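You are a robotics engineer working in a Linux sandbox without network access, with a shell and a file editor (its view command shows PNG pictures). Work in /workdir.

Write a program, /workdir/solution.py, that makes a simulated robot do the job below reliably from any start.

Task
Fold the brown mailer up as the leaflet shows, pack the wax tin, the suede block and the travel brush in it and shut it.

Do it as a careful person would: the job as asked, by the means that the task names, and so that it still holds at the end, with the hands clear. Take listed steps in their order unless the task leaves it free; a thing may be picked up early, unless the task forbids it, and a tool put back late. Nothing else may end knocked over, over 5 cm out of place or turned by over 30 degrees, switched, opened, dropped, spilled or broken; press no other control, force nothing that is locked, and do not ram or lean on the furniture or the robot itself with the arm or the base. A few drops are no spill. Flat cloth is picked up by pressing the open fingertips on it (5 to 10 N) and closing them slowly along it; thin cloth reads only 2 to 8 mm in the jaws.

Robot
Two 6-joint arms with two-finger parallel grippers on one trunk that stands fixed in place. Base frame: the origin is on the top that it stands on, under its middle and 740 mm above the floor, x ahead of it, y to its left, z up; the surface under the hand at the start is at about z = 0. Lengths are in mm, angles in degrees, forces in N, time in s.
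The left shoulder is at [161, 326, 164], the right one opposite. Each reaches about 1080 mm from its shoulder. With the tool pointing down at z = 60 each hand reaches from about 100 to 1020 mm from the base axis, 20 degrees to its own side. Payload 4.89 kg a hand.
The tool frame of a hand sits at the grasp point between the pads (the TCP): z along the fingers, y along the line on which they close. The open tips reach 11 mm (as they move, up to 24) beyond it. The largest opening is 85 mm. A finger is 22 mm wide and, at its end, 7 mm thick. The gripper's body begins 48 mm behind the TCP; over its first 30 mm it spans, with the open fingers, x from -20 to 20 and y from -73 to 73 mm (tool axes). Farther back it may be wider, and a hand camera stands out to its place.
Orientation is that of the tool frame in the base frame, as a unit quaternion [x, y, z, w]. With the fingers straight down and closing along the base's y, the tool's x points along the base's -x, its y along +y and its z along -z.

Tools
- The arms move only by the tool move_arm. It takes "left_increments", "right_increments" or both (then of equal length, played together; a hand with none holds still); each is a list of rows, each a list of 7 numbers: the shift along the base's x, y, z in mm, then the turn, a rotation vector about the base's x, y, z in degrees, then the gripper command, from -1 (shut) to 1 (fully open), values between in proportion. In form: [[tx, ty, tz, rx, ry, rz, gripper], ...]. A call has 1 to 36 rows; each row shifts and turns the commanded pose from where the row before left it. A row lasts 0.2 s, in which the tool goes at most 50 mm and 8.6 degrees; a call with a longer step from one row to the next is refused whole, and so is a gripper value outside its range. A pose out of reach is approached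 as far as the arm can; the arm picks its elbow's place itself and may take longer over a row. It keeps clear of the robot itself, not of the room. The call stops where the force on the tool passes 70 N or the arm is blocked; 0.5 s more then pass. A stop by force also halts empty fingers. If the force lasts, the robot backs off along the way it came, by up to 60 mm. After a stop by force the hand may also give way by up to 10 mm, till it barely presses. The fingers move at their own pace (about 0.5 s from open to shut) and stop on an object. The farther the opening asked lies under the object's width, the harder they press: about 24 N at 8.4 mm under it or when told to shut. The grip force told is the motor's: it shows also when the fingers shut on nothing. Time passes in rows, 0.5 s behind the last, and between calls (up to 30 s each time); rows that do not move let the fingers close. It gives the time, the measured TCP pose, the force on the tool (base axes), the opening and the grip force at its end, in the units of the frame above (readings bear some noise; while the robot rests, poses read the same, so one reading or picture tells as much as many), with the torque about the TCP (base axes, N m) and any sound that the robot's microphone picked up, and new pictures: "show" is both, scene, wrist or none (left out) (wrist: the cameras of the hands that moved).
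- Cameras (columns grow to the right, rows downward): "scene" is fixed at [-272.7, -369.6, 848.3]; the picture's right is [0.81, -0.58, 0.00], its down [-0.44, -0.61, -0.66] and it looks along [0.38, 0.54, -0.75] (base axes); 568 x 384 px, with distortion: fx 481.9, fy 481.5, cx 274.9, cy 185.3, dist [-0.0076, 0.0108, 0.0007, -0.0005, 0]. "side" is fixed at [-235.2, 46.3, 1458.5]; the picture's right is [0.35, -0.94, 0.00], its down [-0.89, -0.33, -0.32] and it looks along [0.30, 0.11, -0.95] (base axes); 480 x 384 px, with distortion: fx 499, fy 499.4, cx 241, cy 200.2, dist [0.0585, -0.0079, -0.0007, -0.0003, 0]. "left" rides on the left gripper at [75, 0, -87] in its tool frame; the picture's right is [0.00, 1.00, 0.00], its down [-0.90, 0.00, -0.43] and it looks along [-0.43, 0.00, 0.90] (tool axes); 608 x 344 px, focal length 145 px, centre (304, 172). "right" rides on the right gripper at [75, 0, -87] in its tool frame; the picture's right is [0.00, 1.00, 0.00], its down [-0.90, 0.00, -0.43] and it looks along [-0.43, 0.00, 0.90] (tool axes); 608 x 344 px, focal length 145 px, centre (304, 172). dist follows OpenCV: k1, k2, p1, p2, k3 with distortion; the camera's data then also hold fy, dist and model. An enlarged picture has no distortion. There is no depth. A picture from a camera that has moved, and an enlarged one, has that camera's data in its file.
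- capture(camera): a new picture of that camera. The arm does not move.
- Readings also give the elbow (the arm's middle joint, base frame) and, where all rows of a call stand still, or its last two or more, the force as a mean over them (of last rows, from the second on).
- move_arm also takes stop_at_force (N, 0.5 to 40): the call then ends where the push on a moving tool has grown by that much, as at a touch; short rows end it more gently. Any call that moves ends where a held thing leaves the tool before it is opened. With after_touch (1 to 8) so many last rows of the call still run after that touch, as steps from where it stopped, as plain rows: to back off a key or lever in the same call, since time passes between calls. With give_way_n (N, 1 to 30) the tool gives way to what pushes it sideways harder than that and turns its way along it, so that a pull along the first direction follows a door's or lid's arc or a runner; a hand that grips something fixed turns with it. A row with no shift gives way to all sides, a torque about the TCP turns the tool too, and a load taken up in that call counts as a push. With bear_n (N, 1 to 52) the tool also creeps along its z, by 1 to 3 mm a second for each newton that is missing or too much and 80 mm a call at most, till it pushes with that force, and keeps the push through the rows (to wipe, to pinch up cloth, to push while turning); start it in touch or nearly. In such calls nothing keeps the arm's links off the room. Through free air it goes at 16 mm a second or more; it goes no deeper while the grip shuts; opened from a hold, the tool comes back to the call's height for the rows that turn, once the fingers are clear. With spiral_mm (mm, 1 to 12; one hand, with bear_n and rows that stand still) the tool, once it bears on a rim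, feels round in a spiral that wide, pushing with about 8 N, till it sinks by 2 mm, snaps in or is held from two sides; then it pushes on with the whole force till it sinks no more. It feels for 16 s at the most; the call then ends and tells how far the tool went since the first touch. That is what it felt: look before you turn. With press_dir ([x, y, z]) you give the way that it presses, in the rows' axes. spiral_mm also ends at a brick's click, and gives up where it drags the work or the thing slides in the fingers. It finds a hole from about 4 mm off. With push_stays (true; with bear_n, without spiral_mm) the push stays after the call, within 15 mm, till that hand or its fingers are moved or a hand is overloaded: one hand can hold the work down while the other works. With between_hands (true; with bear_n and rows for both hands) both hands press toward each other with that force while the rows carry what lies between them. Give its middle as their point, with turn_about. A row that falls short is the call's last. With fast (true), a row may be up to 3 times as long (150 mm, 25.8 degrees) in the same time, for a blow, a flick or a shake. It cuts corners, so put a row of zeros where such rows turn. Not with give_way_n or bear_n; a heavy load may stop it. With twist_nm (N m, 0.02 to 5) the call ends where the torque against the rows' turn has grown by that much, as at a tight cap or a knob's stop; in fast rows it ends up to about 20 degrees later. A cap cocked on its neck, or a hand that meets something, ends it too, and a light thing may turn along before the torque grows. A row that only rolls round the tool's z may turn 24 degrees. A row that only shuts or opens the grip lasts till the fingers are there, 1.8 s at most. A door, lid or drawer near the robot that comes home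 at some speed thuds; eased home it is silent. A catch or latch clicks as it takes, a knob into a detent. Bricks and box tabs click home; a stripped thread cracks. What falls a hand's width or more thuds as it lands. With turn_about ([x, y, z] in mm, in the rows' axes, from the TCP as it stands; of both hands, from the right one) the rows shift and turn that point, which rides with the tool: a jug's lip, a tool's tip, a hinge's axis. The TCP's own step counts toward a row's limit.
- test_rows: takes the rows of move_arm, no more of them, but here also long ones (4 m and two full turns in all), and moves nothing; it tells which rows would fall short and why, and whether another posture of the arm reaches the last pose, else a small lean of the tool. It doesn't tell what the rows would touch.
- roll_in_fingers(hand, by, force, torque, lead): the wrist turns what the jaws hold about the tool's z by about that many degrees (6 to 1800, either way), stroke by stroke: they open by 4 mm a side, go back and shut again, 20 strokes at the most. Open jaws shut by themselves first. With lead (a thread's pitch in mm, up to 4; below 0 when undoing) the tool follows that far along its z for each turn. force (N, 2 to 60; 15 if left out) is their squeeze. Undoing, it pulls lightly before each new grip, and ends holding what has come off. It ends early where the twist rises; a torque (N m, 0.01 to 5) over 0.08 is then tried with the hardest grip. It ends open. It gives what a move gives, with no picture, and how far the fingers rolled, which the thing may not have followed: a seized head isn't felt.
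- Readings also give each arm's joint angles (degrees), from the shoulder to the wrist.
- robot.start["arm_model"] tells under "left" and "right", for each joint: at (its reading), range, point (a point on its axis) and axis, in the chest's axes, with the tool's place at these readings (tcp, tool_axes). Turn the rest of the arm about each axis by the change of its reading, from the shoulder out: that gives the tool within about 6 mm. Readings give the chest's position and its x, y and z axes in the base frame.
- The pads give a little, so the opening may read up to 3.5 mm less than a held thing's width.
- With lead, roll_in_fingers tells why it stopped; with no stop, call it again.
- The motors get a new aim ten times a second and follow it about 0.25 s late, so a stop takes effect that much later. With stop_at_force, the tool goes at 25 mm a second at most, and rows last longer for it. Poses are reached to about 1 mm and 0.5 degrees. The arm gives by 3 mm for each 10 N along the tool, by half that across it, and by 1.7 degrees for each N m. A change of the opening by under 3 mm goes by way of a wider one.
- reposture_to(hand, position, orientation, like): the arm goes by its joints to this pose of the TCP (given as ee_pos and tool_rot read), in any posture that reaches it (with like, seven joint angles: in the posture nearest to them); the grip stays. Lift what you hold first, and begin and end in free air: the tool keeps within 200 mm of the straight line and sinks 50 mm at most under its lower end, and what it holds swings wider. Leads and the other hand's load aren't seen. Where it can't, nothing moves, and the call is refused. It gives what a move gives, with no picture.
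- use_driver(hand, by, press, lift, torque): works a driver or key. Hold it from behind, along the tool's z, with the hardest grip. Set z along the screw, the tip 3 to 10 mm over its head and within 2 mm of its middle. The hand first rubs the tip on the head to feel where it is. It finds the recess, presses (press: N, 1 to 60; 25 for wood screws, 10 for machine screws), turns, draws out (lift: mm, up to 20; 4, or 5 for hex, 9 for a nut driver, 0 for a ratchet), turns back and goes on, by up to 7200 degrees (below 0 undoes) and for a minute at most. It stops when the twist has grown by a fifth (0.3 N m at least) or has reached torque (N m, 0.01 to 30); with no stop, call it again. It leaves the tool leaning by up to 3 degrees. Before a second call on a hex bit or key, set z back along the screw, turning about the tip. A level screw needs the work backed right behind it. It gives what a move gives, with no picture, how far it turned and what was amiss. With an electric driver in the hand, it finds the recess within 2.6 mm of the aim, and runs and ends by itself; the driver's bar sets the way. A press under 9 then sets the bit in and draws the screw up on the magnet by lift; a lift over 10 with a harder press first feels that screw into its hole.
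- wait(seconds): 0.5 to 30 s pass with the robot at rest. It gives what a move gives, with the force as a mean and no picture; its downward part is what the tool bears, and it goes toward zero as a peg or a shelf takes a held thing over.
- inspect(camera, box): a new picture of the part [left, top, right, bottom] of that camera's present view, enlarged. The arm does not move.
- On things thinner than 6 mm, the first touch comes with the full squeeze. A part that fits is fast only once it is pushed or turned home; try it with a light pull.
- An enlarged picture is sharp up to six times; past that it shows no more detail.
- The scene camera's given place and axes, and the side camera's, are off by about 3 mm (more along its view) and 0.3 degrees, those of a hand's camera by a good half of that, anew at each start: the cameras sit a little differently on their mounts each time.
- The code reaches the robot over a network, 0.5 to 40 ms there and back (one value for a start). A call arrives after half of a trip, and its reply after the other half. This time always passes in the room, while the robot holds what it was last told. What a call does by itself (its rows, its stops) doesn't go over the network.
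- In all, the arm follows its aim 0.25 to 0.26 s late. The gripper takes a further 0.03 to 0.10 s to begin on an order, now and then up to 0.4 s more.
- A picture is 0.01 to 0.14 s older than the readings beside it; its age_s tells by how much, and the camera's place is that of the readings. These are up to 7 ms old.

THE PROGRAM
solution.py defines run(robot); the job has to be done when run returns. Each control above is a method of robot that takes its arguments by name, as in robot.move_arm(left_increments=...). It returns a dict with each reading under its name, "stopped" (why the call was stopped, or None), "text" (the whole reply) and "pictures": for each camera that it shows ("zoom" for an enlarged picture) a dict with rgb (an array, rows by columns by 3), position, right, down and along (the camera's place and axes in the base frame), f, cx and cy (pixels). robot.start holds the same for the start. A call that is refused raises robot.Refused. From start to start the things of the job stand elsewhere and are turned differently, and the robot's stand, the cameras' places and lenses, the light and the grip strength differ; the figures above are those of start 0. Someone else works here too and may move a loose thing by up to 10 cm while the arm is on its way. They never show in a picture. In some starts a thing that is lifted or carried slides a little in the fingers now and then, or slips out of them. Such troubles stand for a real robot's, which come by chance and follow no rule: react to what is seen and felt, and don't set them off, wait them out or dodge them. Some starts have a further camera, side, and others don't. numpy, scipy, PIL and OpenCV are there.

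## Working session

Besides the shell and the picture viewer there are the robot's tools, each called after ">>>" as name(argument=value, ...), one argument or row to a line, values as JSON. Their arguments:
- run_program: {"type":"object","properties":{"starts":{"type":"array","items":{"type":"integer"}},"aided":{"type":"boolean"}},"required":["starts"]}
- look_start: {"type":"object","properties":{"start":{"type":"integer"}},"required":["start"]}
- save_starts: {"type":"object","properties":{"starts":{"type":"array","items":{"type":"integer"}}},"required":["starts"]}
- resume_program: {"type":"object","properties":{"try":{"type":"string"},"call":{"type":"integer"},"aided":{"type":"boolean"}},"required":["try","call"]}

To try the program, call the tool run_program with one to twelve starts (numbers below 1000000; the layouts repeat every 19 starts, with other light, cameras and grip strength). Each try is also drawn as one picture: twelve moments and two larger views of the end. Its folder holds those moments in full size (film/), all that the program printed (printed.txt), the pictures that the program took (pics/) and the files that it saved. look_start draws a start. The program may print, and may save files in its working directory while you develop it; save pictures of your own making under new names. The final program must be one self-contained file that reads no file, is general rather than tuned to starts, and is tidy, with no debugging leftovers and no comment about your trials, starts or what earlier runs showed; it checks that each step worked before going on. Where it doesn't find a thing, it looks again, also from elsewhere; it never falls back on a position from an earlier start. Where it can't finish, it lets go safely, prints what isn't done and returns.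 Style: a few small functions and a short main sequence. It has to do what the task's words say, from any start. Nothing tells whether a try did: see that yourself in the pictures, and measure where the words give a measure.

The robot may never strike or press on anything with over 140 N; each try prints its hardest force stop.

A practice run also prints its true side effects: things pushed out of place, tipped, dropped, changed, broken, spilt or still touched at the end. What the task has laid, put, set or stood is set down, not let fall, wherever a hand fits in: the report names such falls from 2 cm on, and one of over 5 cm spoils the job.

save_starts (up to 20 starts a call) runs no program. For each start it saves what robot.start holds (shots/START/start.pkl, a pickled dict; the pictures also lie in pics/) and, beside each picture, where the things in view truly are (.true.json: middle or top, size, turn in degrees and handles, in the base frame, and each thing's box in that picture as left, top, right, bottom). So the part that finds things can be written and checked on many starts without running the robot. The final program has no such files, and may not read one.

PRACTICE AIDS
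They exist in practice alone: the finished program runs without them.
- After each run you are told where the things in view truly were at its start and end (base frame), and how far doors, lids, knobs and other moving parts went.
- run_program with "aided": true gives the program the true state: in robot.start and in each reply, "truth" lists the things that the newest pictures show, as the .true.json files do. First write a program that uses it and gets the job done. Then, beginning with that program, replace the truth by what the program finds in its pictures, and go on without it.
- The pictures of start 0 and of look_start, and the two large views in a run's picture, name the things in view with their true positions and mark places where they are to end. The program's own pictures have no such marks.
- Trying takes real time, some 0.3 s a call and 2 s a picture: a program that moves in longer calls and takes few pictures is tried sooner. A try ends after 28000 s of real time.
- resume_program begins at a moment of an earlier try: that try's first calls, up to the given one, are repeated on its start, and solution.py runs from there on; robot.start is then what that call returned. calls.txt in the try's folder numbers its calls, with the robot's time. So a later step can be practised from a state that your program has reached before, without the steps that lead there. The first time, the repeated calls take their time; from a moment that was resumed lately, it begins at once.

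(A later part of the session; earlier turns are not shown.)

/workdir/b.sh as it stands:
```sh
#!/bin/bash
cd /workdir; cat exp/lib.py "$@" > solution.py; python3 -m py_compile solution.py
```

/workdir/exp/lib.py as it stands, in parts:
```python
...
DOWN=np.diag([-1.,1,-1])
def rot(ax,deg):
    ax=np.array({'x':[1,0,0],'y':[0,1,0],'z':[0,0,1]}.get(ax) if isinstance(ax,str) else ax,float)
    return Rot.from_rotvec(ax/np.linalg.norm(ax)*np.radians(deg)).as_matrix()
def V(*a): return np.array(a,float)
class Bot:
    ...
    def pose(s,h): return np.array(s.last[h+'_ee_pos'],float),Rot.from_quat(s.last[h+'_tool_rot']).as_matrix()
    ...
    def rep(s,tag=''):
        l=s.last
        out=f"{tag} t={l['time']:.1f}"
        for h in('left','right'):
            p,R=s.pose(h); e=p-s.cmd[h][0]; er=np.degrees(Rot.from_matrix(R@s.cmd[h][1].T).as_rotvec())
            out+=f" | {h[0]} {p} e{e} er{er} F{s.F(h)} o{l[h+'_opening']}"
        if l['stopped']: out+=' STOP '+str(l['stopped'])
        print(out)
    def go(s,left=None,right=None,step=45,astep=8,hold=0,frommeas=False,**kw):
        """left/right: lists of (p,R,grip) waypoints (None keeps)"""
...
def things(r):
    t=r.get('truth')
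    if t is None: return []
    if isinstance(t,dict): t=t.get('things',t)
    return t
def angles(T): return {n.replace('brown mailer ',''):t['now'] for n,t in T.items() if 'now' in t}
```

>>> run_program(
  starts=[10],
  aided=true,
)

```text
start 10: the program ran to its end; ended at 18 s after 14 calls; force stops 2, the hardest at 103 N; side effects: care box is still touched; care box back is still touched; care box leaflet is still touched; picture: runs/003_start10/film.png
truly, at the start (base frame, mm): brown mailer middle [200.0, 42.0, 1.0], turned -90.0 degrees; wax tin middle [120.0, -162.0, 9.0], turned -101.0 degrees; brown mailer inside top [204.0, 42.0, 2.0], turned -90.0 degrees; suede block middle [181.0, 374.0, 8.0], turned 127.0 degrees; travel brush middle [28.0, -180.0, 11.0], turned -127.0 degrees; mailer leaflet middle [475.0, 472.0, 133.0], turned -90.0 degrees; brown mailer right lid wing middle [358.0, -58.0, 1.0], turned to 0.0 degrees (shut 90.0, open 0.0); brown mailer tuck flap middle [433.0, 42.0, 1.0], turned to -0.0 degrees (shut 90.0, open 0.0); brown mailer left lid wing middle [358.0, 143.0, 1.0], turned to 0.0 degrees (shut 90.0, open 0.0); brown mailer lid middle [358.0, 42.0, 1.0], turned to -0.0 degrees (shut 90.0, open 0.0); brown mailer right back ear middle [277.0, -62.0, 1.0], turned to 0.0 degrees (shut 90.0, open 0.0); brown mailer left back ear middle [278.0, 147.0, 1.0], turned to 0.0 degrees (shut 90.0, open 0.0); brown mailer back wall middle [279.0, 42.0, 1.0], turned to -0.0 degrees (shut 90.0, open 0.0)
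truly, at the end (base frame, mm): brown mailer middle [213.0, 45.0, 1.0], turned -90.0 degrees; wax tin middle [120.0, -162.0, 9.0], turned -101.0 degrees; brown mailer inside top [217.0, 45.0, 2.0], turned -90.0 degrees; suede block middle [181.0, 374.0, 8.0], turned 127.0 degrees; brown mailer back wall middle [293.0, 45.0, 1.0], turned to 0.0 degrees (shut 90.0, open 0.0); brown mailer right back ear middle [291.0, -60.0, 1.0], turned to 0.1 degrees (shut 90.0, open 0.0); brown mailer right outer wall middle [214.0, -72.0, 1.0], turned to 0.1 degrees (shut 90.0, open 0.0); brown mailer lid middle [371.0, 45.0, 1.0], turned to 0.0 degrees (shut 90.0, open 0.0); brown mailer front wall middle [134.0, 44.0, 1.0], turned to 0.1 degrees (shut 90.0, open 0.0); brown mailer right wall top middle [214.0, -106.0, 1.0], turned to 0.0 degrees (shut 90.0, open 0.0); brown mailer left back ear middle [291.0, 149.0, 1.0], turned to 0.1 degrees (shut 90.0, open 0.0); brown mailer right lid wing middle [372.0, -55.0, 1.0], turned to 0.0 degrees (shut 90.0, open 0.0); brown mailer right front ear middle [136.0, -60.0, 1.0], turned to 0.0 degrees (shut 90.0, open 0.0); brown mailer left outer wall middle [213.0, 162.0, 1.0], turned to 0.0 degrees (shut 90.0, open 0.0); brown mailer right inner wall middle [214.0, -138.0, 1.0], turned to -0.0 degrees (shut 90.0, open 0.0); brown mailer left lid wing middle [371.0, 146.0, 1.0], turned to 0.0 degrees (shut 90.0, open 0.0)
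truly, parts that move: brown mailer right lid wing turns from 90 (shut) to 0 (open) degrees: 0 at the start, 0 to 0 on the way, 0 at the end; brown mailer tuck flap turns from 90 (shut) to 0 (open) degrees: -0 at the start, -0 to -0 on the way, -0 at the end; brown mailer left lid wing turns from 90 (shut) to 0 (open) degrees: 0 at the start, 0 to 0 on the way, 0 at the end; brown mailer lid turns from 90 (shut) to 0 (open) degrees: -0 at the start, -0 to -0 on the way, 0 at the end; brown mailer right back ear turns from 90 (shut) to 0 (open) degrees: 0 at the start, 0 to 0.1 on the way, 0.1 at the end; brown mailer left back ear turns from 90 (shut) to 0 (open) degrees: 0 at the start, 0 to 0.1 on the way, 0.1 at the end; brown mailer back wall turns from 90 (shut) to 0 (open) degrees: -0 at the start, -0 to -0 on the way, 0 at the end; brown mailer front wall turns from 90 (shut) to 0 (open) degrees: 0 at the start, 0 to 0.1 on the way, 0.1 at the end
.4
still t=9.9 | l [574.8 297.3 244.3] e[0. 0. 0.] er[0. 0. 0.] F[-0.7  0.  -0.9] o85.5 | r [200.2  21.6  25.7] e[-0.2  1.2  1.7] er[0. 0. 0.] F[ 0.3 -1.3  6.5] o0.4
drag t=11.8 | l [574.8 297.2 244.3] e[ 0.  -0.1  0. ] er[0. 0. 0.] F[0.2 0.4 0.1] o85.5 | r [219.8  21.4  25.6] e[-0.6  1.   1.6] er[ 0.   0.1 -0. ] F[-2.7 -0.2  7.5] o0.4
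drag t=13.3 | l [574.8 297.3 244.3] e[0. 0. 0.] er[0. 0. 0.] F[-0.2  1.  -0.1] o85.5 | r [254.9  20.8  25.9] e[0. 0. 0.] er[0. 0. 0.] F[ 0.  -2.3  1.9] o0.4 STOP stopped in row 5 (right hand): the force on the tool passed its limit at 70 N (the readings are from after the stop); the commanded pose is now the measured one
{'name': 'brown mailer', 'centre': [213.0, 45.0, 1.0], 'size': [171.0, 97.0, 2.0], 'yaw': -90.0, 'tilt': 0, 'foot_top_z': [0.0, 2.0]}
bear t=14.8 | l [574.8 297.3 244.4] e[0.  0.  0.1] er[0. 0. 0.] F[ 0.1 -0.2 -0.1] o85.5 | r [254.9  21.   25.8] e[0. 0. 0.] er[0. 0. 0.] F[-1.8 -1.4  8.8] o0.4
time: 14.8
left_ee_pos: [574.8, 297.3, 244.4]
left_tool_rot: [0.0, 1.0, 0.0, 0.0]
left_ft_force: [0.1, -0.2, -0.1]
left_mean force: [-0.07, -0.01, -0.21]
left_wrist_torque: [0.02, 0.01, 0.0]
left_opening: 85.5
left_finger_force: 0.1
left_joint angles: [-1.3, 4.5, 0.0, 100.5, 105.0, 90.0, -1.3]
left_elbow: [95.5, 413.6, 588.8]
right_ee_pos: [254.9, 21.0, 25.8]
right_tool_rot: [0.002, 1.0, -0.001, 0.0]
right_ft_force: [-1.8, -1.4, 8.8]
right_mean force: [-1.34, -2.04, 8.64]
right_still pressing with: 10
right_wrist_torque: [-0.07, 0.02, 0.0]
right_opening: 0.4
right_finger_force: 33.8
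right_joint angles: [50.0, 15.9, 0.0, 125.1, 141.0, 90.1, 50.3]
right_elbow: [131.1, -326.8, 574.6]
right joints allow a turn about the tool's z of: [120.0, -220.0]
chest position: [0.1, -0.1, 164.0]
chest axes: [[1.0, 0.0, 0.0001], [0.0, 1.0, 0.0], [-0.0001, 0.0, 1.0]]
stops so far: 1, the hardest at 70 N
l t=16.5 | l [434.1 280.5 162.7] e[0. 0. 0.] er[0. 0. 0.] F[0.9 0.8 0.3] o21.1 | r [254.7  21.1  25.9] e[-0.2  0.1  0.1] er[0. 0. 0.] F[0.1 0.4 0.3] o0.4 STOP stopped in row 6 (left hand): the force on the tool passed its limit at 103 N (the readings are from after the stop); the commanded pose is now the measured one
ltouch t=17.5 | l [435.1 280.3 163. ] e[0. 0. 0.] er[0. 0. 0.] F[0.6 0.  1.2] o0.0 | r [254.7  21.2  25.9] e[-0.2  0.2  0.1] er[0. 0. 0.] F[-0.4  0.   0.8] o0.4 STOP stopped in row 2 (left hand): the force on the tool changed by as much as was asked; the commanded pose now lies on the row's line, as far along as the tool got
```

```bash
cd /workdir; d=$(ls -d runs/* | tail -1); cat $d/printed.txt; ls $d/pics
```

```text
<class 'list'> [{'name': 'brown mailer', 'centre': [200.0, 42.0, 1.0], 'size': [171.0, 97.0, 2.0], 'yaw': -90.0, 'tilt': 0, 'foot_top_z': [0.0, 2.0]}, {'name': 'wax tin', 'centre': [120.0, -162.0, 9.0], 'size': [52.0, 52.0, 17.0], 'yaw': -101.0, 'tilt': 0, 'foot_top_z': [0.0, 17.0]}, {'name': 'brown mailer inside', 'top': [204.0, 42.0, 2.0], 'size': [132.0, 71.0], 'yaw': -90.0}, {'name': 'suede block', 'centre': [181.0, 374.0, 8.0], 'size': [58.0, 27.0, 16.0], 'yaw': 127.0, 'tilt': 0, 'foot_top_z': [0.0, 16.0]}, {'name': 'travel brush', 'centre': [28.0, -180.0, 11.0], 'size': [80.0, 28.0, 22.0], 'yaw': -127.
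over t=2.5 | l [574.7 297.3 244.3] e[-0.1  0.   0. ] er[0. 0. 0.] F[0.7 0.3 0.5] o85.5 | r [201.   20.3 200.7] e[1.  0.3 0.7] er[-0.1  0.  -0.2] F[ 0.2 -1.   0.4] o0.4
time: 2.5
left_ee_pos: [574.7, 297.3, 244.3]
left_tool_rot: [0.0, 1.0, 0.0, 0.0]
left_ft_force: [0.7, 0.3, 0.5]
left_wrist_torque: [0.0, 0.01, 0.0]
left_opening: 85.5
left_finger_force: 0.0
left_joint angles: [-1.3, 4.5, 0.0, 100.5, 105.0, 90.0, -1.3]
left_elbow: [92.5, 414.8, 588.2]
right_ee_pos: [201.0, 20.3, 200.7]
right_tool_rot: [0.002, 1.0, -0.001, 0.0]
right_ft_force: [0.2, -1.0, 0.4]
right_wrist_torque: [0.01, -0.03, -0.05]
right_opening: 0.4
right_finger_force: 35.1
right_joint angles: [55.5, -2.8, 0.0, 114.6, 111.7, 90.1, 55.7]
right_elbow: [41.7, -432.5, 589.5]
right joints allow a turn about the tool's z of: [120.0, -230.0]
chest position: [0.1, -0.1, 164.0]
chest axes: [[1.0, 0.0, 0.0], [0.0, 1.0, 0.0], [0.0, 0.0, 1.0]]
low t=3.9 | l [574.7 297.2 244.3] e[-0.1 -0.1  0. ] er[0. 0. 0.] F[-0.7  0.3 -0.2] o85.5 | r [202.7  19.9  38.8] e[ 2.7 -0.1 -1.2] er[-0.2  0.1 -0.2] F[0.  0.  0.2] o0.4
touch t=5.9 | l [574.8 297.3 244.3] e[0. 0. 0.] er[0. 0. 0.] F[-0.4  0.4  0.4] o85.5 | r [200.8  19.7  26. ] e[0. 0. 0.] er[0. 0. 0.] F[-0.4 -0.4  0.2] o0.4 STOP stopped in row 7 (right hand): the force on the tool changed by as much as was asked; the commanded pose now lies on the row's line, as far along as the tool got
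time: 5.9
left_ee_pos: [574.8, 297.3, 244.3]
left_tool_rot: [0.0, 1.0, 0.0, 0.0]
left_ft_force: [-0.4, 0.4, 0.4]
left_wrist_torque: [-0.04, -0.01, 0.01]
left_opening: 85.5
left_finger_force: 0.1
left_joint angles: [-1.3, 4.5, 0.0, 100.5, 105.0, 90.0, -1.3]
left_elbow: [95.5, 413.6, 588.8]
right_ee_pos: [200.8, 19.7, 26.0]
right_tool_rot: [0.002, 1.0, -0.001, 0.0]
right_ft_force: [-0.4, -0.4, 0.2]
right_wrist_torque: [0.01, 0.02, 0.0]
right_opening: 0.4
right_finger_force: 34.0
right_joint angles: [55.4, 13.7, 0.0, 128.3, 141.9, 90.0, 55.6]
right_elbow: [112.6, -333.5, 578.8]
right joints allow a turn about the tool's z of: [120.0, -230.0]
chest position: [0.1, -0.1, 164.0]
chest axes: [[1.0, 0.0, 0.0], [0.0, 1.0, 0.0], [0.0, 0.0, 1.0]]
stopped in row 7 (right hand): the force on the tool changed by as much as was asked; the commanded pose now lies on the row's line, as far along as the tool got
still t=7.2 | l [574.8 297.3 244.3] e[0. 0. 0.] er[0. 0. 0.] F[ 0.2 -0.3  0.2] o85.5 | r [200.4  20.4  26. ] e[-0.4  0.7  0. ] er[0. 0. 0.] F[-0.5 -1.4  0.6] o0.4
2 lower t=8.6 | l [574.8 297.3 244.3] e[0. 0. 0.] er[0. 0. 0.] F[ 0.8 -0.4  0.6] o85.5 | r [200.2  21.5  25.7] e[-0.2  1.1  1.7] er[0. 0. 0.] F[-0.6 -1.4  5.7] o0.4
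still t=9.9 | l [574.8 297.3 244.3] e[0. 0. 0.] er[0. 0. 0.] F[-0.7  0.  -0.9] o85.5 | r [200.2  21.6  25.7] e[-0.2  1.2  1.7] er[0. 0. 0.] F[ 0.3 -1.3  6.5] o0.4
drag t=11.8 | l [574.8 297.2 244.3] e[ 0.  -0.1  0. ] er[0. 0. 0.] F[0.2 0.4 0.1] o85.5 | r [219.8  21.4  25.6] e[-0.6  1.   1.6] er[ 0.   0.1 -0. ] F[-2.7 -0.2  7.5] o0.4
drag t=13.3 | l [574.8 297.3 244.3] e[0. 0. 0.] er[0. 0. 0.] F[-0.2  1.  -0.1] o85.5 | r [254.9  20.8  25.9] e[0. 0. 0.] er[0. 0. 0.] F[ 0.  -2.3  1.9] o0.4 STOP stopped in row 5 (right hand): the force on the tool passed its limit at 70 N (the readings are from after the stop); the commanded pose is now the measured one
{'name': 'brown mailer', 'centre': [213.0, 45.0, 1.0], 'size': [171.0, 97.0, 2.0], 'yaw': -90.0, 'tilt': 0, 'foot_top_z': [0.0, 2.0]}
bear t=14.8 | l [574.8 297.3 244.4] e[0.  0.  0.1] er[0. 0. 0.] F[ 0.1 -0.2 -0.1] o85.5 | r [254.9  21.   25.8] e[0. 0. 0.] er[0. 0. 0.] F[-1.8 -1.4  8.8] o0.4
time: 14.8
left_ee_pos: [574.8, 297.3, 244.4]
left_tool_rot: [0.0, 1.0, 0.0, 0.0]
left_ft_force: [0.1, -0.2, -0.1]
left_mean force: [-0.07, -0.01, -0.21]
left_wrist_torque: [0.02, 0.01, 0.0]
left_opening: 85.5
left_finger_force: 0.1
left_joint angles: [-1.3, 4.5, 0.0, 100.5, 105.0, 90.0, -1.3]
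left_elbow: [95.5, 413.6, 588.8]
right_ee_pos: [254.9, 21.0, 25.8]
right_tool_rot: [0.002, 1.0, -0.001, 0.0]
right_ft_force: [-1.8, -1.4, 8.8]
right_mean force: [-1.34, -2.04, 8.64]
right_still pressing with: 10
right_wrist_torque: [-0.07, 0.02, 0.0]
right_opening: 0.4
right_finger_force: 33.8
right_joint angles: [50.0, 15.9, 0.0, 125.1, 141.0, 90.1, 50.3]
right_elbow: [131.1, -326.8, 574.6]
right joints allow a turn about the tool's z of: [120.0, -220.0]
chest position: [0.1, -0.1, 164.0]
chest axes: [[1.0, 0.0, 0.0001], [0.0, 1.0, 0.0], [-0.0001, 0.0, 1.0]]
stops so far: 1, the hardest at 70 N
l t=16.5 | l [434.1 280.5 162.7] e[0. 0. 0.] er[0. 0. 0.] F[0.9 0.8 0.3] o21.1 | r [254.7  21.1  25.9] e[-0.2  0.1  0.1] er[0. 0. 0.] F[0.1 0.4 0.3] o0.4 STOP stopped in row 6 (left hand): the force on the tool passed its limit at 103 N (the readings are from after the stop); the commanded pose is now the measured one
ltouch t=17.5 | l [435.1 280.3 163. ] e[0. 0. 0.] er[0. 0. 0.] F[0.6 0.  1.2] o0.0 | r [254.7  21.2  25.9] e[-0.2  0.2  0.1] er[0. 0. 0.] F[-0.4  0.   0.8] o0.4 STOP stopped in row 2 (left hand): the force on the tool changed by as much as was asked; the commanded pose now lies on the row's line, as far along as the tool got
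000_left.json
000_left.png
000_right.json
000_right.png
000_scene.json
000_scene.png
000_side.json
000_side.png
001_right.json
001_right.png
001_scene.json
001_scene.png
009_right.json
009_right.png
009_scene.json
009_scene.png
010_scene.json
010_scene.png
011_side.json
011_side.png
015_side.json
015_side.png
```

View /workdir/runs/003_start10/film.png

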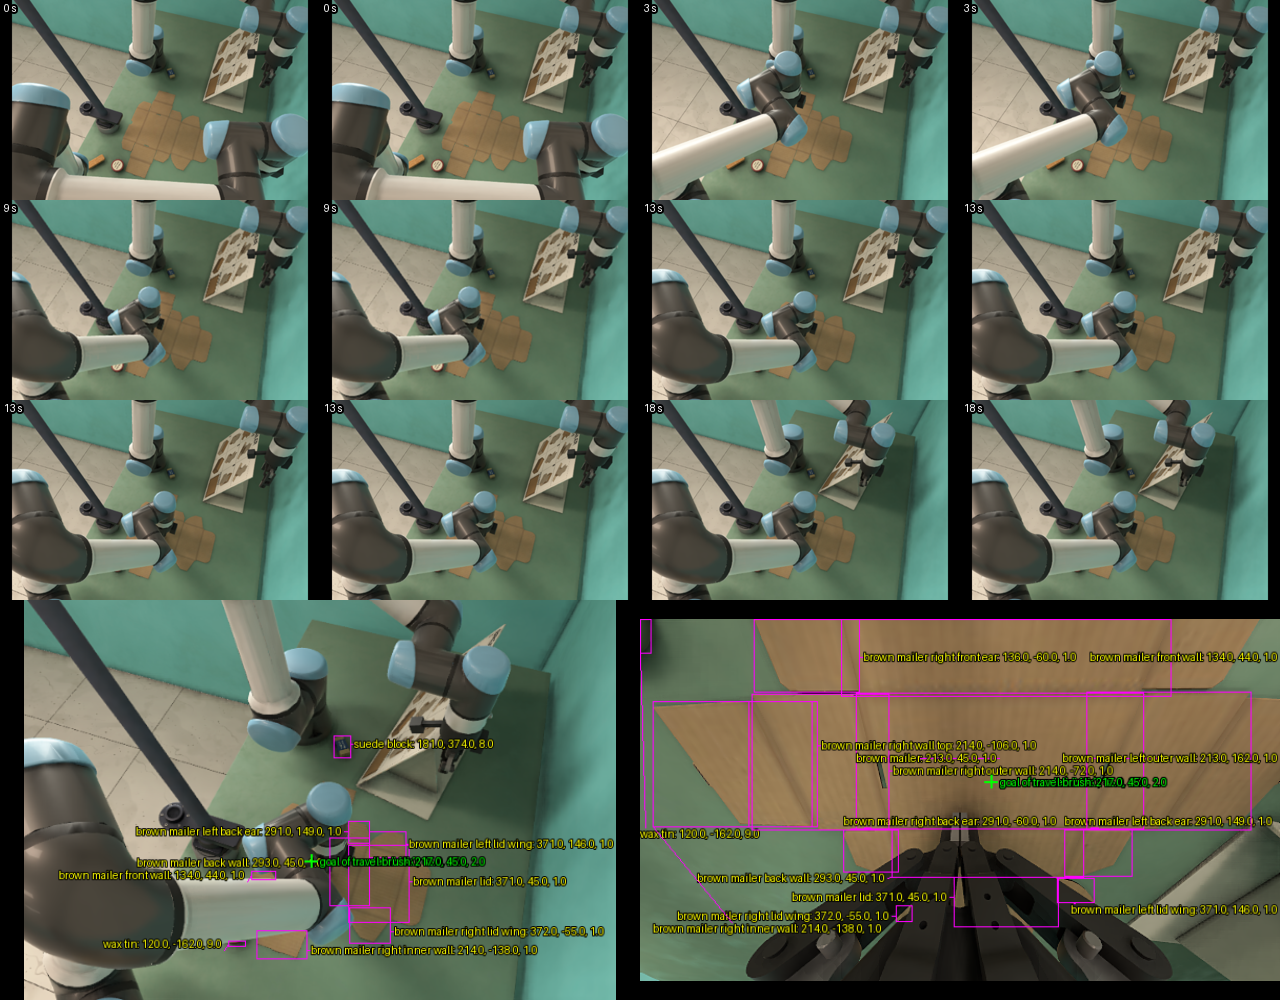

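View /workdir/runs/003_start10/pics/009_right.png

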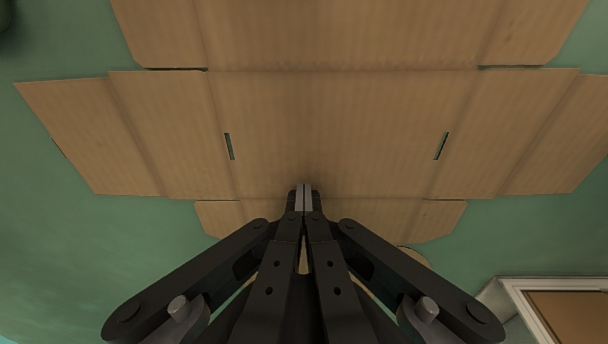

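```bash
cd /workdir; cat > exp/e2.py <<'E'
def mailer(b):
    r=b.r.capture(camera='scene')
    T={t['name']:t for t in things(r)}
    m=T.get('brown mailer'); return (m['centre'],m['yaw']) if m else None
def run(robot):
    b=Bot(robot)
    b.go(left=[(V(575,297,380),),(V(300,250,380),)],right=[(V(546,-127,380),),(V(180,42,200),DOWN,-1)]); b.rep('over')
    b.go(right=(V(175,42,35),)); b.rep('low')
    b.go(right=(V(175,42,15),),stop_at_force=3,step=3); b.rep('touch')
    p=b.pose('right')[0]
    for dz,dy in((1,20),(2,-20),(4,20),(7,-20)):
        b.go(right=(b.cmd['right'][0]*[1,1,0]+[0,0,p[2]-dz],),hold=2); b.rep('press')
        b.go(right=(b.cmd['right'][0]+[0,dy,0],),step=5); b.rep('drag'); print(mailer(b))
    b.go(right=(p+[0,0,20],None,1),hold=3)
    b.go(right=(p+[0,0,-30],None,1),stop_at_force=3,step=3); b.rep('touch open')
    p=b.pose('right')[0]
    for dz,dy in((2,15),(5,-15)):
        b.go(right=(b.cmd['right'][0]*[1,1,0]+[0,0,p[2]-dz],),hold=2); b.rep('press')
        b.go(right=(b.cmd['right'][0]+[0,dy,0],),step=5); b.rep('drag'); print(mailer(b))
    b.go(right=(b.cmd['right'][0]+[20,0,0],),step=5); b.rep('drag'); print(mailer(b))
    b.go(right=(b.cmd['right'][0]+[20,0,0],),step=20); b.rep('drag'); print(mailer(b))
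E
./b.sh exp/e2.py
```

```text
(no output)
```

>>> run_program(
  starts=[10],
  aided=true,
)

```text
start 10: the program ran to its end; ended at 28 s after 27 calls; force stops 0; side effects: care box is still touched; picture: runs/004_start10/film.png
truly, at the start (base frame, mm): brown mailer middle [200.0, 42.0, 1.0], turned -90.0 degrees; wax tin middle [120.0, -162.0, 9.0], turned -101.0 degrees; brown mailer inside top [204.0, 42.0, 2.0], turned -90.0 degrees; suede block middle [181.0, 374.0, 8.0], turned 127.0 degrees; travel brush middle [28.0, -180.0, 11.0], turned -127.0 degrees; mailer leaflet middle [475.0, 472.0, 133.0], turned -90.0 degrees; brown mailer right lid wing middle [358.0, -58.0, 1.0], turned to 0.0 degrees (shut 90.0, open 0.0); brown mailer tuck flap middle [433.0, 42.0, 1.0], turned to -0.0 degrees (shut 90.0, open 0.0); brown mailer left lid wing middle [358.0, 143.0, 1.0], turned to 0.0 degrees (shut 90.0, open 0.0); brown mailer lid middle [358.0, 42.0, 1.0], turned to -0.0 degrees (shut 90.0, open 0.0); brown mailer right back ear middle [277.0, -62.0, 1.0], turned to 0.0 degrees (shut 90.0, open 0.0); brown mailer left back ear middle [278.0, 147.0, 1.0], turned to 0.0 degrees (shut 90.0, open 0.0); brown mailer back wall middle [279.0, 42.0, 1.0], turned to -0.0 degrees (shut 90.0, open 0.0)
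truly, at the end (base frame, mm): brown mailer middle [236.0, 39.0, 1.0], turned -90.0 degrees; wax tin middle [120.0, -162.0, 9.0], turned -101.0 degrees; brown mailer inside top [240.0, 39.0, 2.0], turned -90.0 degrees; suede block middle [181.0, 374.0, 8.0], turned 127.0 degrees; brown mailer front wall middle [157.0, 39.0, 1.0], turned to 0.3 degrees (shut 90.0, open 0.0); brown mailer back wall middle [315.0, 39.0, 1.0], turned to 0.0 degrees (shut 90.0, open 0.0); brown mailer left outer wall middle [235.0, 156.0, 1.0], turned to 0.1 degrees (shut 90.0, open 0.0); brown mailer left front ear middle [158.0, 143.0, 1.0], turned to 0.1 degrees (shut 90.0, open 0.0); brown mailer right front ear middle [158.0, -66.0, 1.0], turned to 0.5 degrees (shut 90.0, open 0.0); brown mailer right outer wall middle [236.0, -78.0, 1.0], turned to 0.0 degrees (shut 90.0, open 0.0); brown mailer left back ear middle [313.0, 144.0, 1.0], turned to 0.5 degrees (shut 90.0, open 0.0); brown mailer right back ear middle [314.0, -65.0, 1.0], turned to 0.5 degrees (shut 90.0, open 0.0); brown mailer left wall top middle [235.0, 189.0, 1.0], turned to -0.0 degrees (shut 90.0, open 0.0); brown mailer right wall top middle [236.0, -111.0, 1.0], turned to -0.0 degrees (shut 90.0, open 0.0); brown mailer lid middle [394.0, 39.0, 1.0], turned to -0.0 degrees (shut 90.0, open 0.0); brown mailer left inner wall middle [235.0, 222.0, 1.0], turned to -0.1 degrees (shut 90.0, open 0.0)
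truly, parts that move: brown mailer right lid wing turns from 90 (shut) to 0 (open) degrees: 0 at the start, 0 to 0 on the way, 0 at the end; brown mailer tuck flap turns from 90 (shut) to 0 (open) degrees: -0 at the start, -0 to -0 on the way, -0 at the end; brown mailer left lid wing turns from 90 (shut) to 0 (open) degrees: 0 at the start, 0 to 0 on the way, 0 at the end; brown mailer lid turns from 90 (shut) to 0 (open) degrees: -0 at the start, -0 to -0 on the way, -0 at the end; brown mailer right back ear turns from 90 (shut) to 0 (open) degrees: 0 at the start, 0 to 0.5 on the way, 0.5 at the end; brown mailer left back ear turns from 90 (shut) to 0 (open) degrees: 0 at the start, 0 to 0.5 on the way, 0.5 at the end; brown mailer back wall turns from 90 (shut) to 0 (open) degrees: -0 at the start, -0 to -0 on the way, 0 at the end; brown mailer front wall turns from 90 (shut) to 0 (open) degrees: 0 at the start, 0 to 0.3 on the way, 0.3 at the end
.8] e[ 0.1 -0.6  1.8] er[0. 0. 0.] F[-0.2 -1.5  5.3] o0.1
drag t=11.5 | l [300.1 249.1 379.6] e[ 0.1 -0.9 -0.4] er[0. 0. 0.] F[-0.4 -0.5  0.9] o85.5 | r [175.4  42.5  26. ] e[0.4 0.1 2. ] er[0.2 0.1 0. ] F[-1.6  1.9  6. ] o0.1
([201.0, 37.0, 1.0], -90.0)
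press t=12.6 | l [300.1 249.1 379.6] e[ 0.1 -0.9 -0.4] er[0. 0. 0.] F[ 0.4  0.1 -0.6] o85.5 | r [175.4  42.5  25.8] e[0.4 0.1 3.8] er[0.2 0.1 0. ] F[-0.9  0.6 11.3] o0.1
drag t=14.0 | l [300.1 249.1 379.6] e[ 0.1 -0.9 -0.4] er[0. 0. 0.] F[-1.4  0.  -0.6] o85.5 | r [175.5  61.4  25.6] e[ 0.5 -1.   3.6] er[-0.2  0.  -0. ] F[ 1.3 -3.7 12.8] o0.1
([202.0, 49.0, 1.0], -90.0)
press t=15.2 | l [300.1 249.1 379.6] e[ 0.1 -0.9 -0.4] er[0. 0. 0.] F[-0.1 -0.7 -0.2] o85.5 | r [175.6  61.4  25.3] e[ 0.6 -1.   6.3] er[0. 0. 0.] F[-1.5 -4.1 20.9] o0.1
drag t=16.5 | l [300.1 249.1 379.6] e[ 0.1 -0.9 -0.4] er[0. 0. 0.] F[-0.1 -0.3 -0.4] o85.5 | r [175.8  45.5  25.4] e[0.8 3.1 6.4] er[ 0.8 -0.   0. ] F[ 0.2  6.6 17.5] o0.1
([203.0, 40.0, 1.0], -90.0)
touch open t=21.1 | l [300.1 249.1 379.6] e[ 0.1 -0.9 -0.4] er[0. 0. 0.] F[-0.6 -0.1 -0.8] o85.5 | r [174.9  42.5  12.6] e[0. 0. 0.] er[0. 0. 0.] F[-0.5  1.   1.3] o85.0 STOP stopped in row 13 (right hand): the force on the tool changed by as much as was asked; the commanded pose now lies on the row's line, as far along as the tool got
press t=22.2 | l [300.1 249.1 379.6] e[ 0.1 -0.9 -0.4] er[0. 0. 0.] F[-0.1  0.9 -0.7] o85.5 | r [174.9  42.6  12.4] e[0.  0.1 1.8] er[-0.  -0.1 -0.1] F[-0.8 -1.   5. ] o85.6
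drag t=23.4 | l [300.1 249.1 379.6] e[ 0.1 -0.9 -0.4] er[0. 0. 0.] F[ 1.3  0.8 -0.1] o85.5 | r [175.7  57.1  12.7] e[ 0.8 -0.4  2.1] er[-0.2 -0.1 -0.1] F[ 1.5 -1.2  3.3] o85.6
([203.0, 46.0, 1.0], -90.0)
press t=24.5 | l [300.1 249.1 379.6] e[ 0.1 -0.9 -0.4] er[0. 0. 0.] F[-0.6 -0.6  0.7] o85.5 | r [175.7  57.2  12.4] e[ 0.8 -0.3  4.8] er[-0.2  0.  -0.1] F[-1.2 -2.8 10.7] o85.6
drag t=25.7 | l [300.1 249.1 379.6] e[ 0.1 -0.9 -0.4] er[0. 0. 0.] F[ 0.  -0.1 -0.6] o85.5 | r [175.3  43.6  12.1] e[0.4 1.1 4.5] er[ 0.6 -0.1 -0. ] F[-0.6  3.2  8.7] o85.8
([203.0, 39.0, 1.0], -90.0)
drag t=27.0 | l [300.1 249.1 379.6] e[ 0.1 -0.9 -0.4] er[0. 0. 0.] F[-0.5  0.3 -0.7] o85.5 | r [194.8  42.4  10.9] e[-0.1 -0.1  3.3] er[ 0.1 -0.1  0.1] F[-3.2  0.6  8.2] o86.6
([221.0, 39.0, 1.0], -90.0)
drag t=27.8 | l [300.  249.  379.6] e[ 0.  -1.  -0.4] er[0. 0. 0.] F[-0.1  0.1 -0.1] o85.5 | r [214.8  41.9  10.4] e[-0.1 -0.6  2.8] er[ 0.2 -0.   0.1] F[-3.4 -0.8  7.1] o87.2
([236.0, 39.0, 1.0], -90.0)
```

```bash
cd /workdir; d=$(ls -d runs/* | tail -1); sed -E 's/\| l .*\| r/| r/' $d/printed.txt
```

```text
over t=3.5 | r [180.5  41.7 200.9] e[ 0.5 -0.3  0.9] er[ 0.  -0.1 -0.2] F[ 0.3 -0.7 -1.2] o0.1
low t=4.9 | r [175.9  41.8  35.2] e[ 0.9 -0.2  0.2] er[ 0.   0.  -0.2] F[-0.1 -0.2  0. ] o0.1
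touch t=6.5 | r [175.   42.4  26. ] e[0. 0. 0.] er[0. 0. 0.] F[0.2 0.8 1. ] o0.1 STOP stopped in row 5 (right hand): the force on the tool changed by as much as was asked; the commanded pose now lies on the row's line, as far along as the tool got
press t=7.6 | r [175.2  41.7  25.9] e[ 0.2 -0.7  0.9] er[0.1 0.1 0. ] F[-1.1 -0.5  3. ] o0.1
drag t=8.9 | r [175.   61.8  25.9] e[ 0.  -0.6  0.9] er[-0.1  0.  -0. ] F[-1.  -1.3  5.5] o0.1
([200.0, 46.0, 1.0], -90.0)
press t=10.1 | r [175.1  61.8  25.8] e[ 0.1 -0.6  1.8] er[0. 0. 0.] F[-0.2 -1.5  5.3] o0.1
drag t=11.5 | r [175.4  42.5  26. ] e[0.4 0.1 2. ] er[0.2 0.1 0. ] F[-1.6  1.9  6. ] o0.1
([201.0, 37.0, 1.0], -90.0)
press t=12.6 | r [175.4  42.5  25.8] e[0.4 0.1 3.8] er[0.2 0.1 0. ] F[-0.9  0.6 11.3] o0.1
drag t=14.0 | r [175.5  61.4  25.6] e[ 0.5 -1.   3.6] er[-0.2  0.  -0. ] F[ 1.3 -3.7 12.8] o0.1
([202.0, 49.0, 1.0], -90.0)
press t=15.2 | r [175.6  61.4  25.3] e[ 0.6 -1.   6.3] er[0. 0. 0.] F[-1.5 -4.1 20.9] o0.1
drag t=16.5 | r [175.8  45.5  25.4] e[0.8 3.1 6.4] er[ 0.8 -0.   0. ] F[ 0.2  6.6 17.5] o0.1
([203.0, 40.0, 1.0], -90.0)
touch open t=21.1 | r [174.9  42.5  12.6] e[0. 0. 0.] er[0. 0. 0.] F[-0.5  1.   1.3] o85.0 STOP stopped in row 13 (right hand): the force on the tool changed by as much as was asked; the commanded pose now lies on the row's line, as far along as the tool got
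press t=22.2 | r [174.9  42.6  12.4] e[0.  0.1 1.8] er[-0.  -0.1 -0.1] F[-0.8 -1.   5. ] o85.6
drag t=23.4 | r [175.7  57.1  12.7] e[ 0.8 -0.4  2.1] er[-0.2 -0.1 -0.1] F[ 1.5 -1.2  3.3] o85.6
([203.0, 46.0, 1.0], -90.0)
press t=24.5 | r [175.7  57.2  12.4] e[ 0.8 -0.3  4.8] er[-0.2  0.  -0.1] F[-1.2 -2.8 10.7] o85.6
drag t=25.7 | r [175.3  43.6  12.1] e[0.4 1.1 4.5] er[ 0.6 -0.1 -0. ] F[-0.6  3.2  8.7] o85.8
([203.0, 39.0, 1.0], -90.0)
drag t=27.0 | r [194.8  42.4  10.9] e[-0.1 -0.1  3.3] er[ 0.1 -0.1  0.1] F[-3.2  0.6  8.2] o86.6
([221.0, 39.0, 1.0], -90.0)
drag t=27.8 | r [214.8  41.9  10.4] e[-0.1 -0.6  2.8] er[ 0.2 -0.   0.1] F[-3.4 -0.8  7.1] o87.2
([236.0, 39.0, 1.0], -90.0)
```

```bash
cd /workdir; cat > rect.py <<'E'
import cv2,json,numpy as np,sys
def load(f):
    c=json.load(open(f.replace('.png','.json'))); c['rgb']=cv2.imread(f); return c
def proj(c,P):
    d=P-np.array(c['position']); z=d@np.array(c['along']); x=d@np.array(c['right'])/z; y=d@np.array(c['down'])/z
    if 'dist' in c:
        k1,k2,p1,p2,k3=c['dist']; r=x*x+y*y; s=1+k1*r+k2*r*r+k3*r**3
        x,y=x*s+2*p1*x*y+p2*(r+2*x*x),y*s+p1*(r+2*y*y)+2*p2*x*y
    return np.stack([c['cx']+c['f']*x,c['cy']+c.get('fy',c['f'])*y],-1)
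def rect(c,ctr,yaw,xr,yr,s,z=1.5,grid=10):
    a=np.radians(yaw); X,Y=np.meshgrid(np.arange(xr[0],xr[1],1/s),np.arange(yr[1],yr[0],-1/s))
    P=np.stack([ctr[0]+X*np.cos(a)-Y*np.sin(a),ctr[1]+X*np.sin(a)+Y*np.cos(a),X*0+z],-1)
    uv=proj(c,P).astype(np.float32)-0.5
    im=cv2.remap(c['rgb'],uv[...,0],uv[...,1],cv2.INTER_CUBIC)
    if grid:
        o=im.copy()
        for x in range(int(np.ceil(xr[0]/grid))*grid,xr[1],grid):
            u=int((x-xr[0])*s); cv2.line(o,(u,0),(u,im.shape[0]),(255,255,255),1)
            if x%(2*grid)==0: cv2.putText(im,str(x),(u-12,12),0,0.4,(0,255,255),1);cv2.putText(o,str(x),(u-12,12),0,0.4,(0,255,255),1)
        for y in range(int(np.ceil(yr[0]/grid))*grid,yr[1],grid):
            v=int((yr[1]-y)*s); cv2.line(o,(0,v),(im.shape[1],v),(255,255,255),1)
            if y%(2*grid)==0: cv2.putText(im,str(y),(0,v+4),0,0.4,(0,255,255),1);cv2.putText(o,str(y),(0,v+4),0,0.4,(0,255,255),1)
        im=cv2.addWeighted(im,0.8,o,0.2,0)
    return im
E
python3 -c "
from rect import *
c=load('runs/002_start11/pics/007_zoom.png')
cv2.imwrite('v/a.png',rect(c,(222,-91),87,(-230,230),(-125,275),3.5))
"
```

```text
(no output)
```

View /workdir/v/a.png

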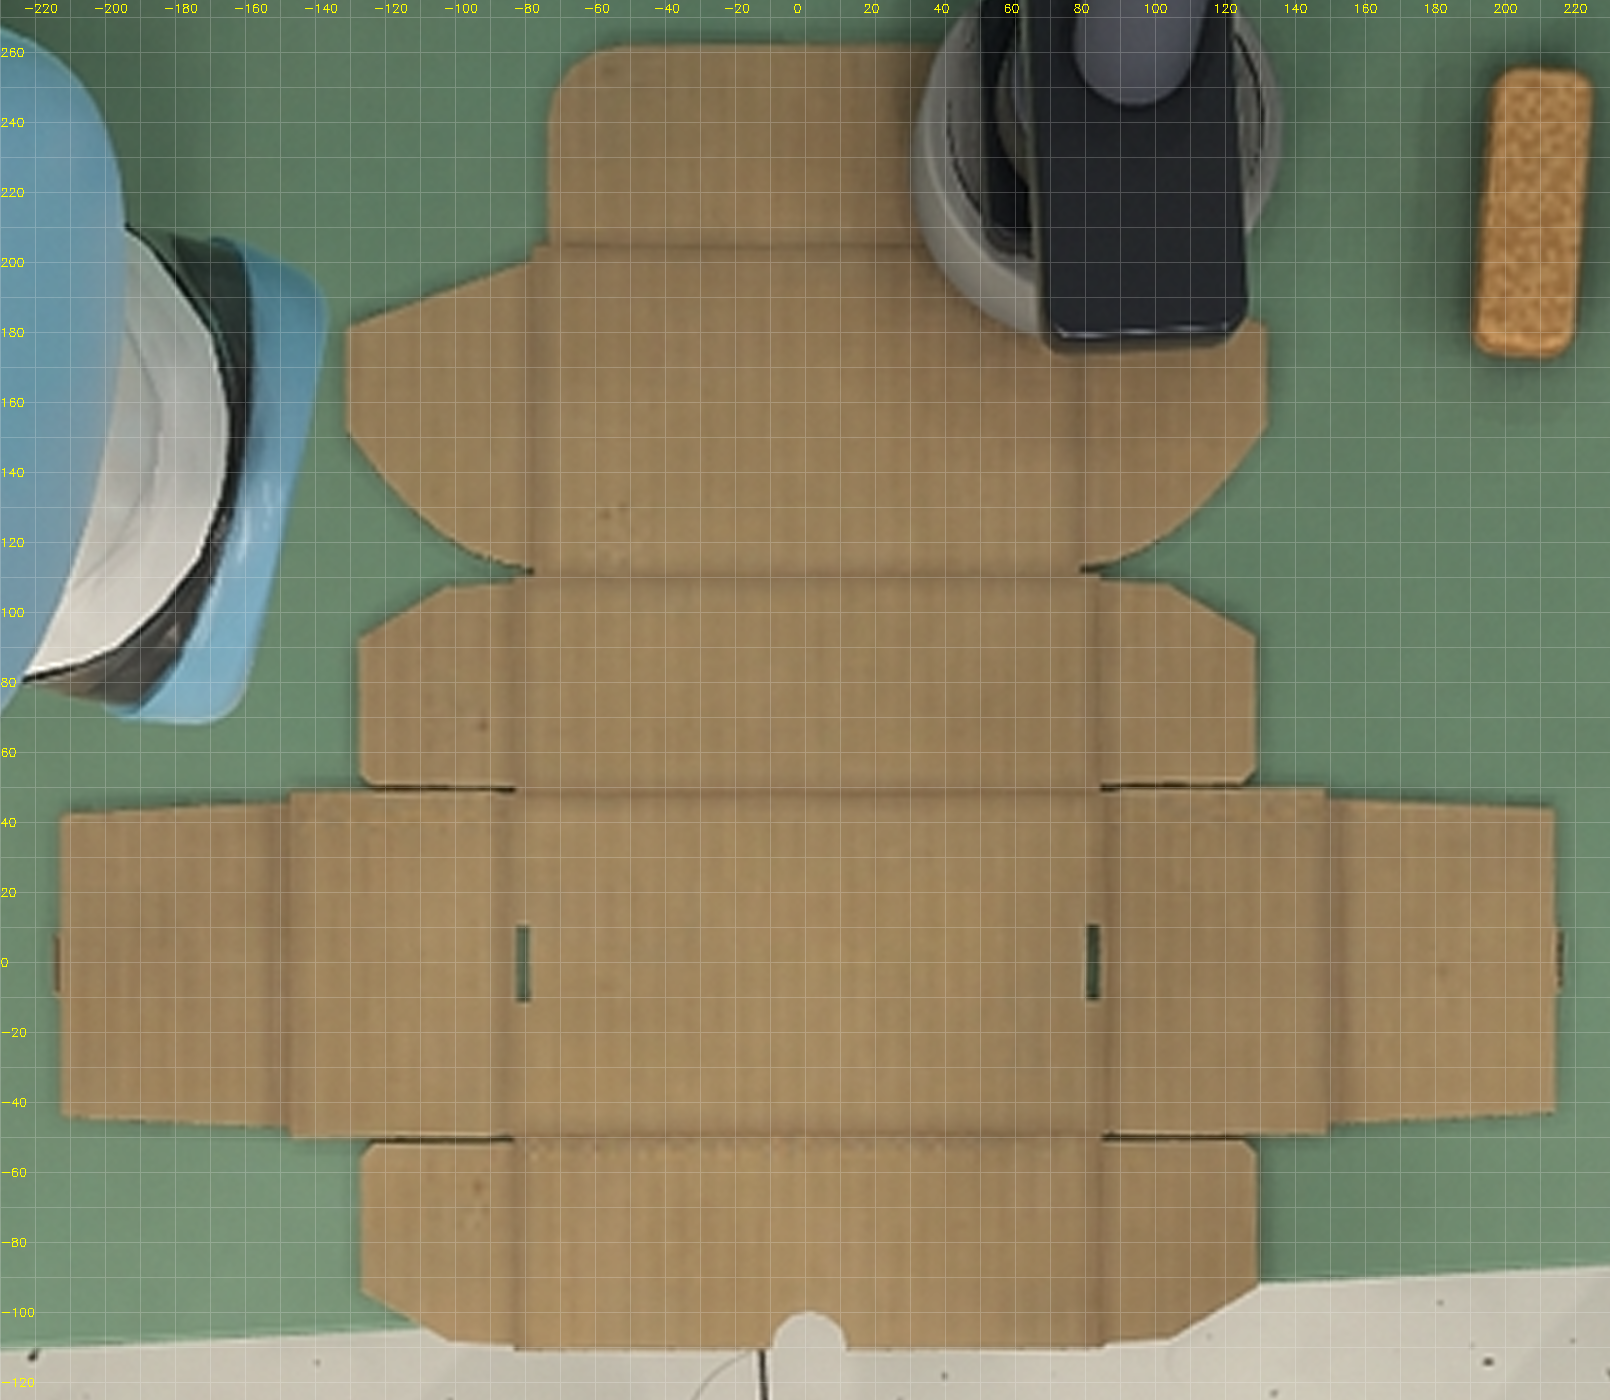

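```bash
cd /workdir; cat >> exp/lib.py <<'E'
def tipP(tip,R,L=24.5,off=(0,0)):
    return np.array(tip,float)-R@V(off[0],off[1],L)
def ang(b,cam='scene',names=None):
    r=b.r.capture(camera=cam)
    T={t['name']:t for t in things(r)}
    m=T.get('brown mailer')
    A={k:v for k,v in angles(T).items() if abs(v)>0.7}
    print('     ',(m['centre'],m['yaw'],m['tilt']) if m else None,A)
    return T
E
cat > exp/e3.py <<'E'
def run(robot):
    b=Bot(robot)
    RR=rot('x',35)@rot('z',0)@DOWN
    RL=rot('z',90)@DOWN
    b.go(left=[(V(575,297,380),),(V(480,150,380),RL,-1)],right=[(V(546,-127,330),),(tipP((350,42,120),RR),RR,-1)]); b.rep('over')
    b.go(right=(tipP((350,42,14),RR),),left=(V(472,42,150),)); b.rep('low'); print(b.last['text'])
    b.go(right=(tipP((350,42,-5),RR),),stop_at_force=3,step=3); b.rep('touch')
    b.go(right=(b.cmd['right'][0]-[0,0,7],),step=3); b.rep('press')
    b.go(left=(V(473,42,32),)); b.rep('l')
    b.go(left=(V(473,42,15),),stop_at_force=2,step=3); b.rep('ltouch')
    z=b.pose('left')[0][2]+0.3
    b.go(left=(V(473,42,z),)); b.rep('up')
    b.go(left=(V(460,42,z),),stop_at_force=3,step=2,show='wrist'); b.rep('edge')
    x0=b.pose('left')[0][0]
    L=56.2
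    def arc(t,i=1.5): return V(x0-i-L*(1-np.cos(np.radians(t))),42,z+L*np.sin(np.radians(t)))
    b.go(left=(arc(0),)); b.rep('pre')
    for a in (10,20,30,40):
        b.go(left=[(arc(t),) for t in np.linspace(a-10,a,4)[1:]],hold=2); b.rep(f'arc{a}'); ang(b,'scene')
    p=arc(40)
    b.go(left=(p+[25,0,0],),step=8); b.rep('back'); ang(b)
    robot.capture(camera='left')
E
./b.sh exp/e3.py
```

```text
(no output)
```

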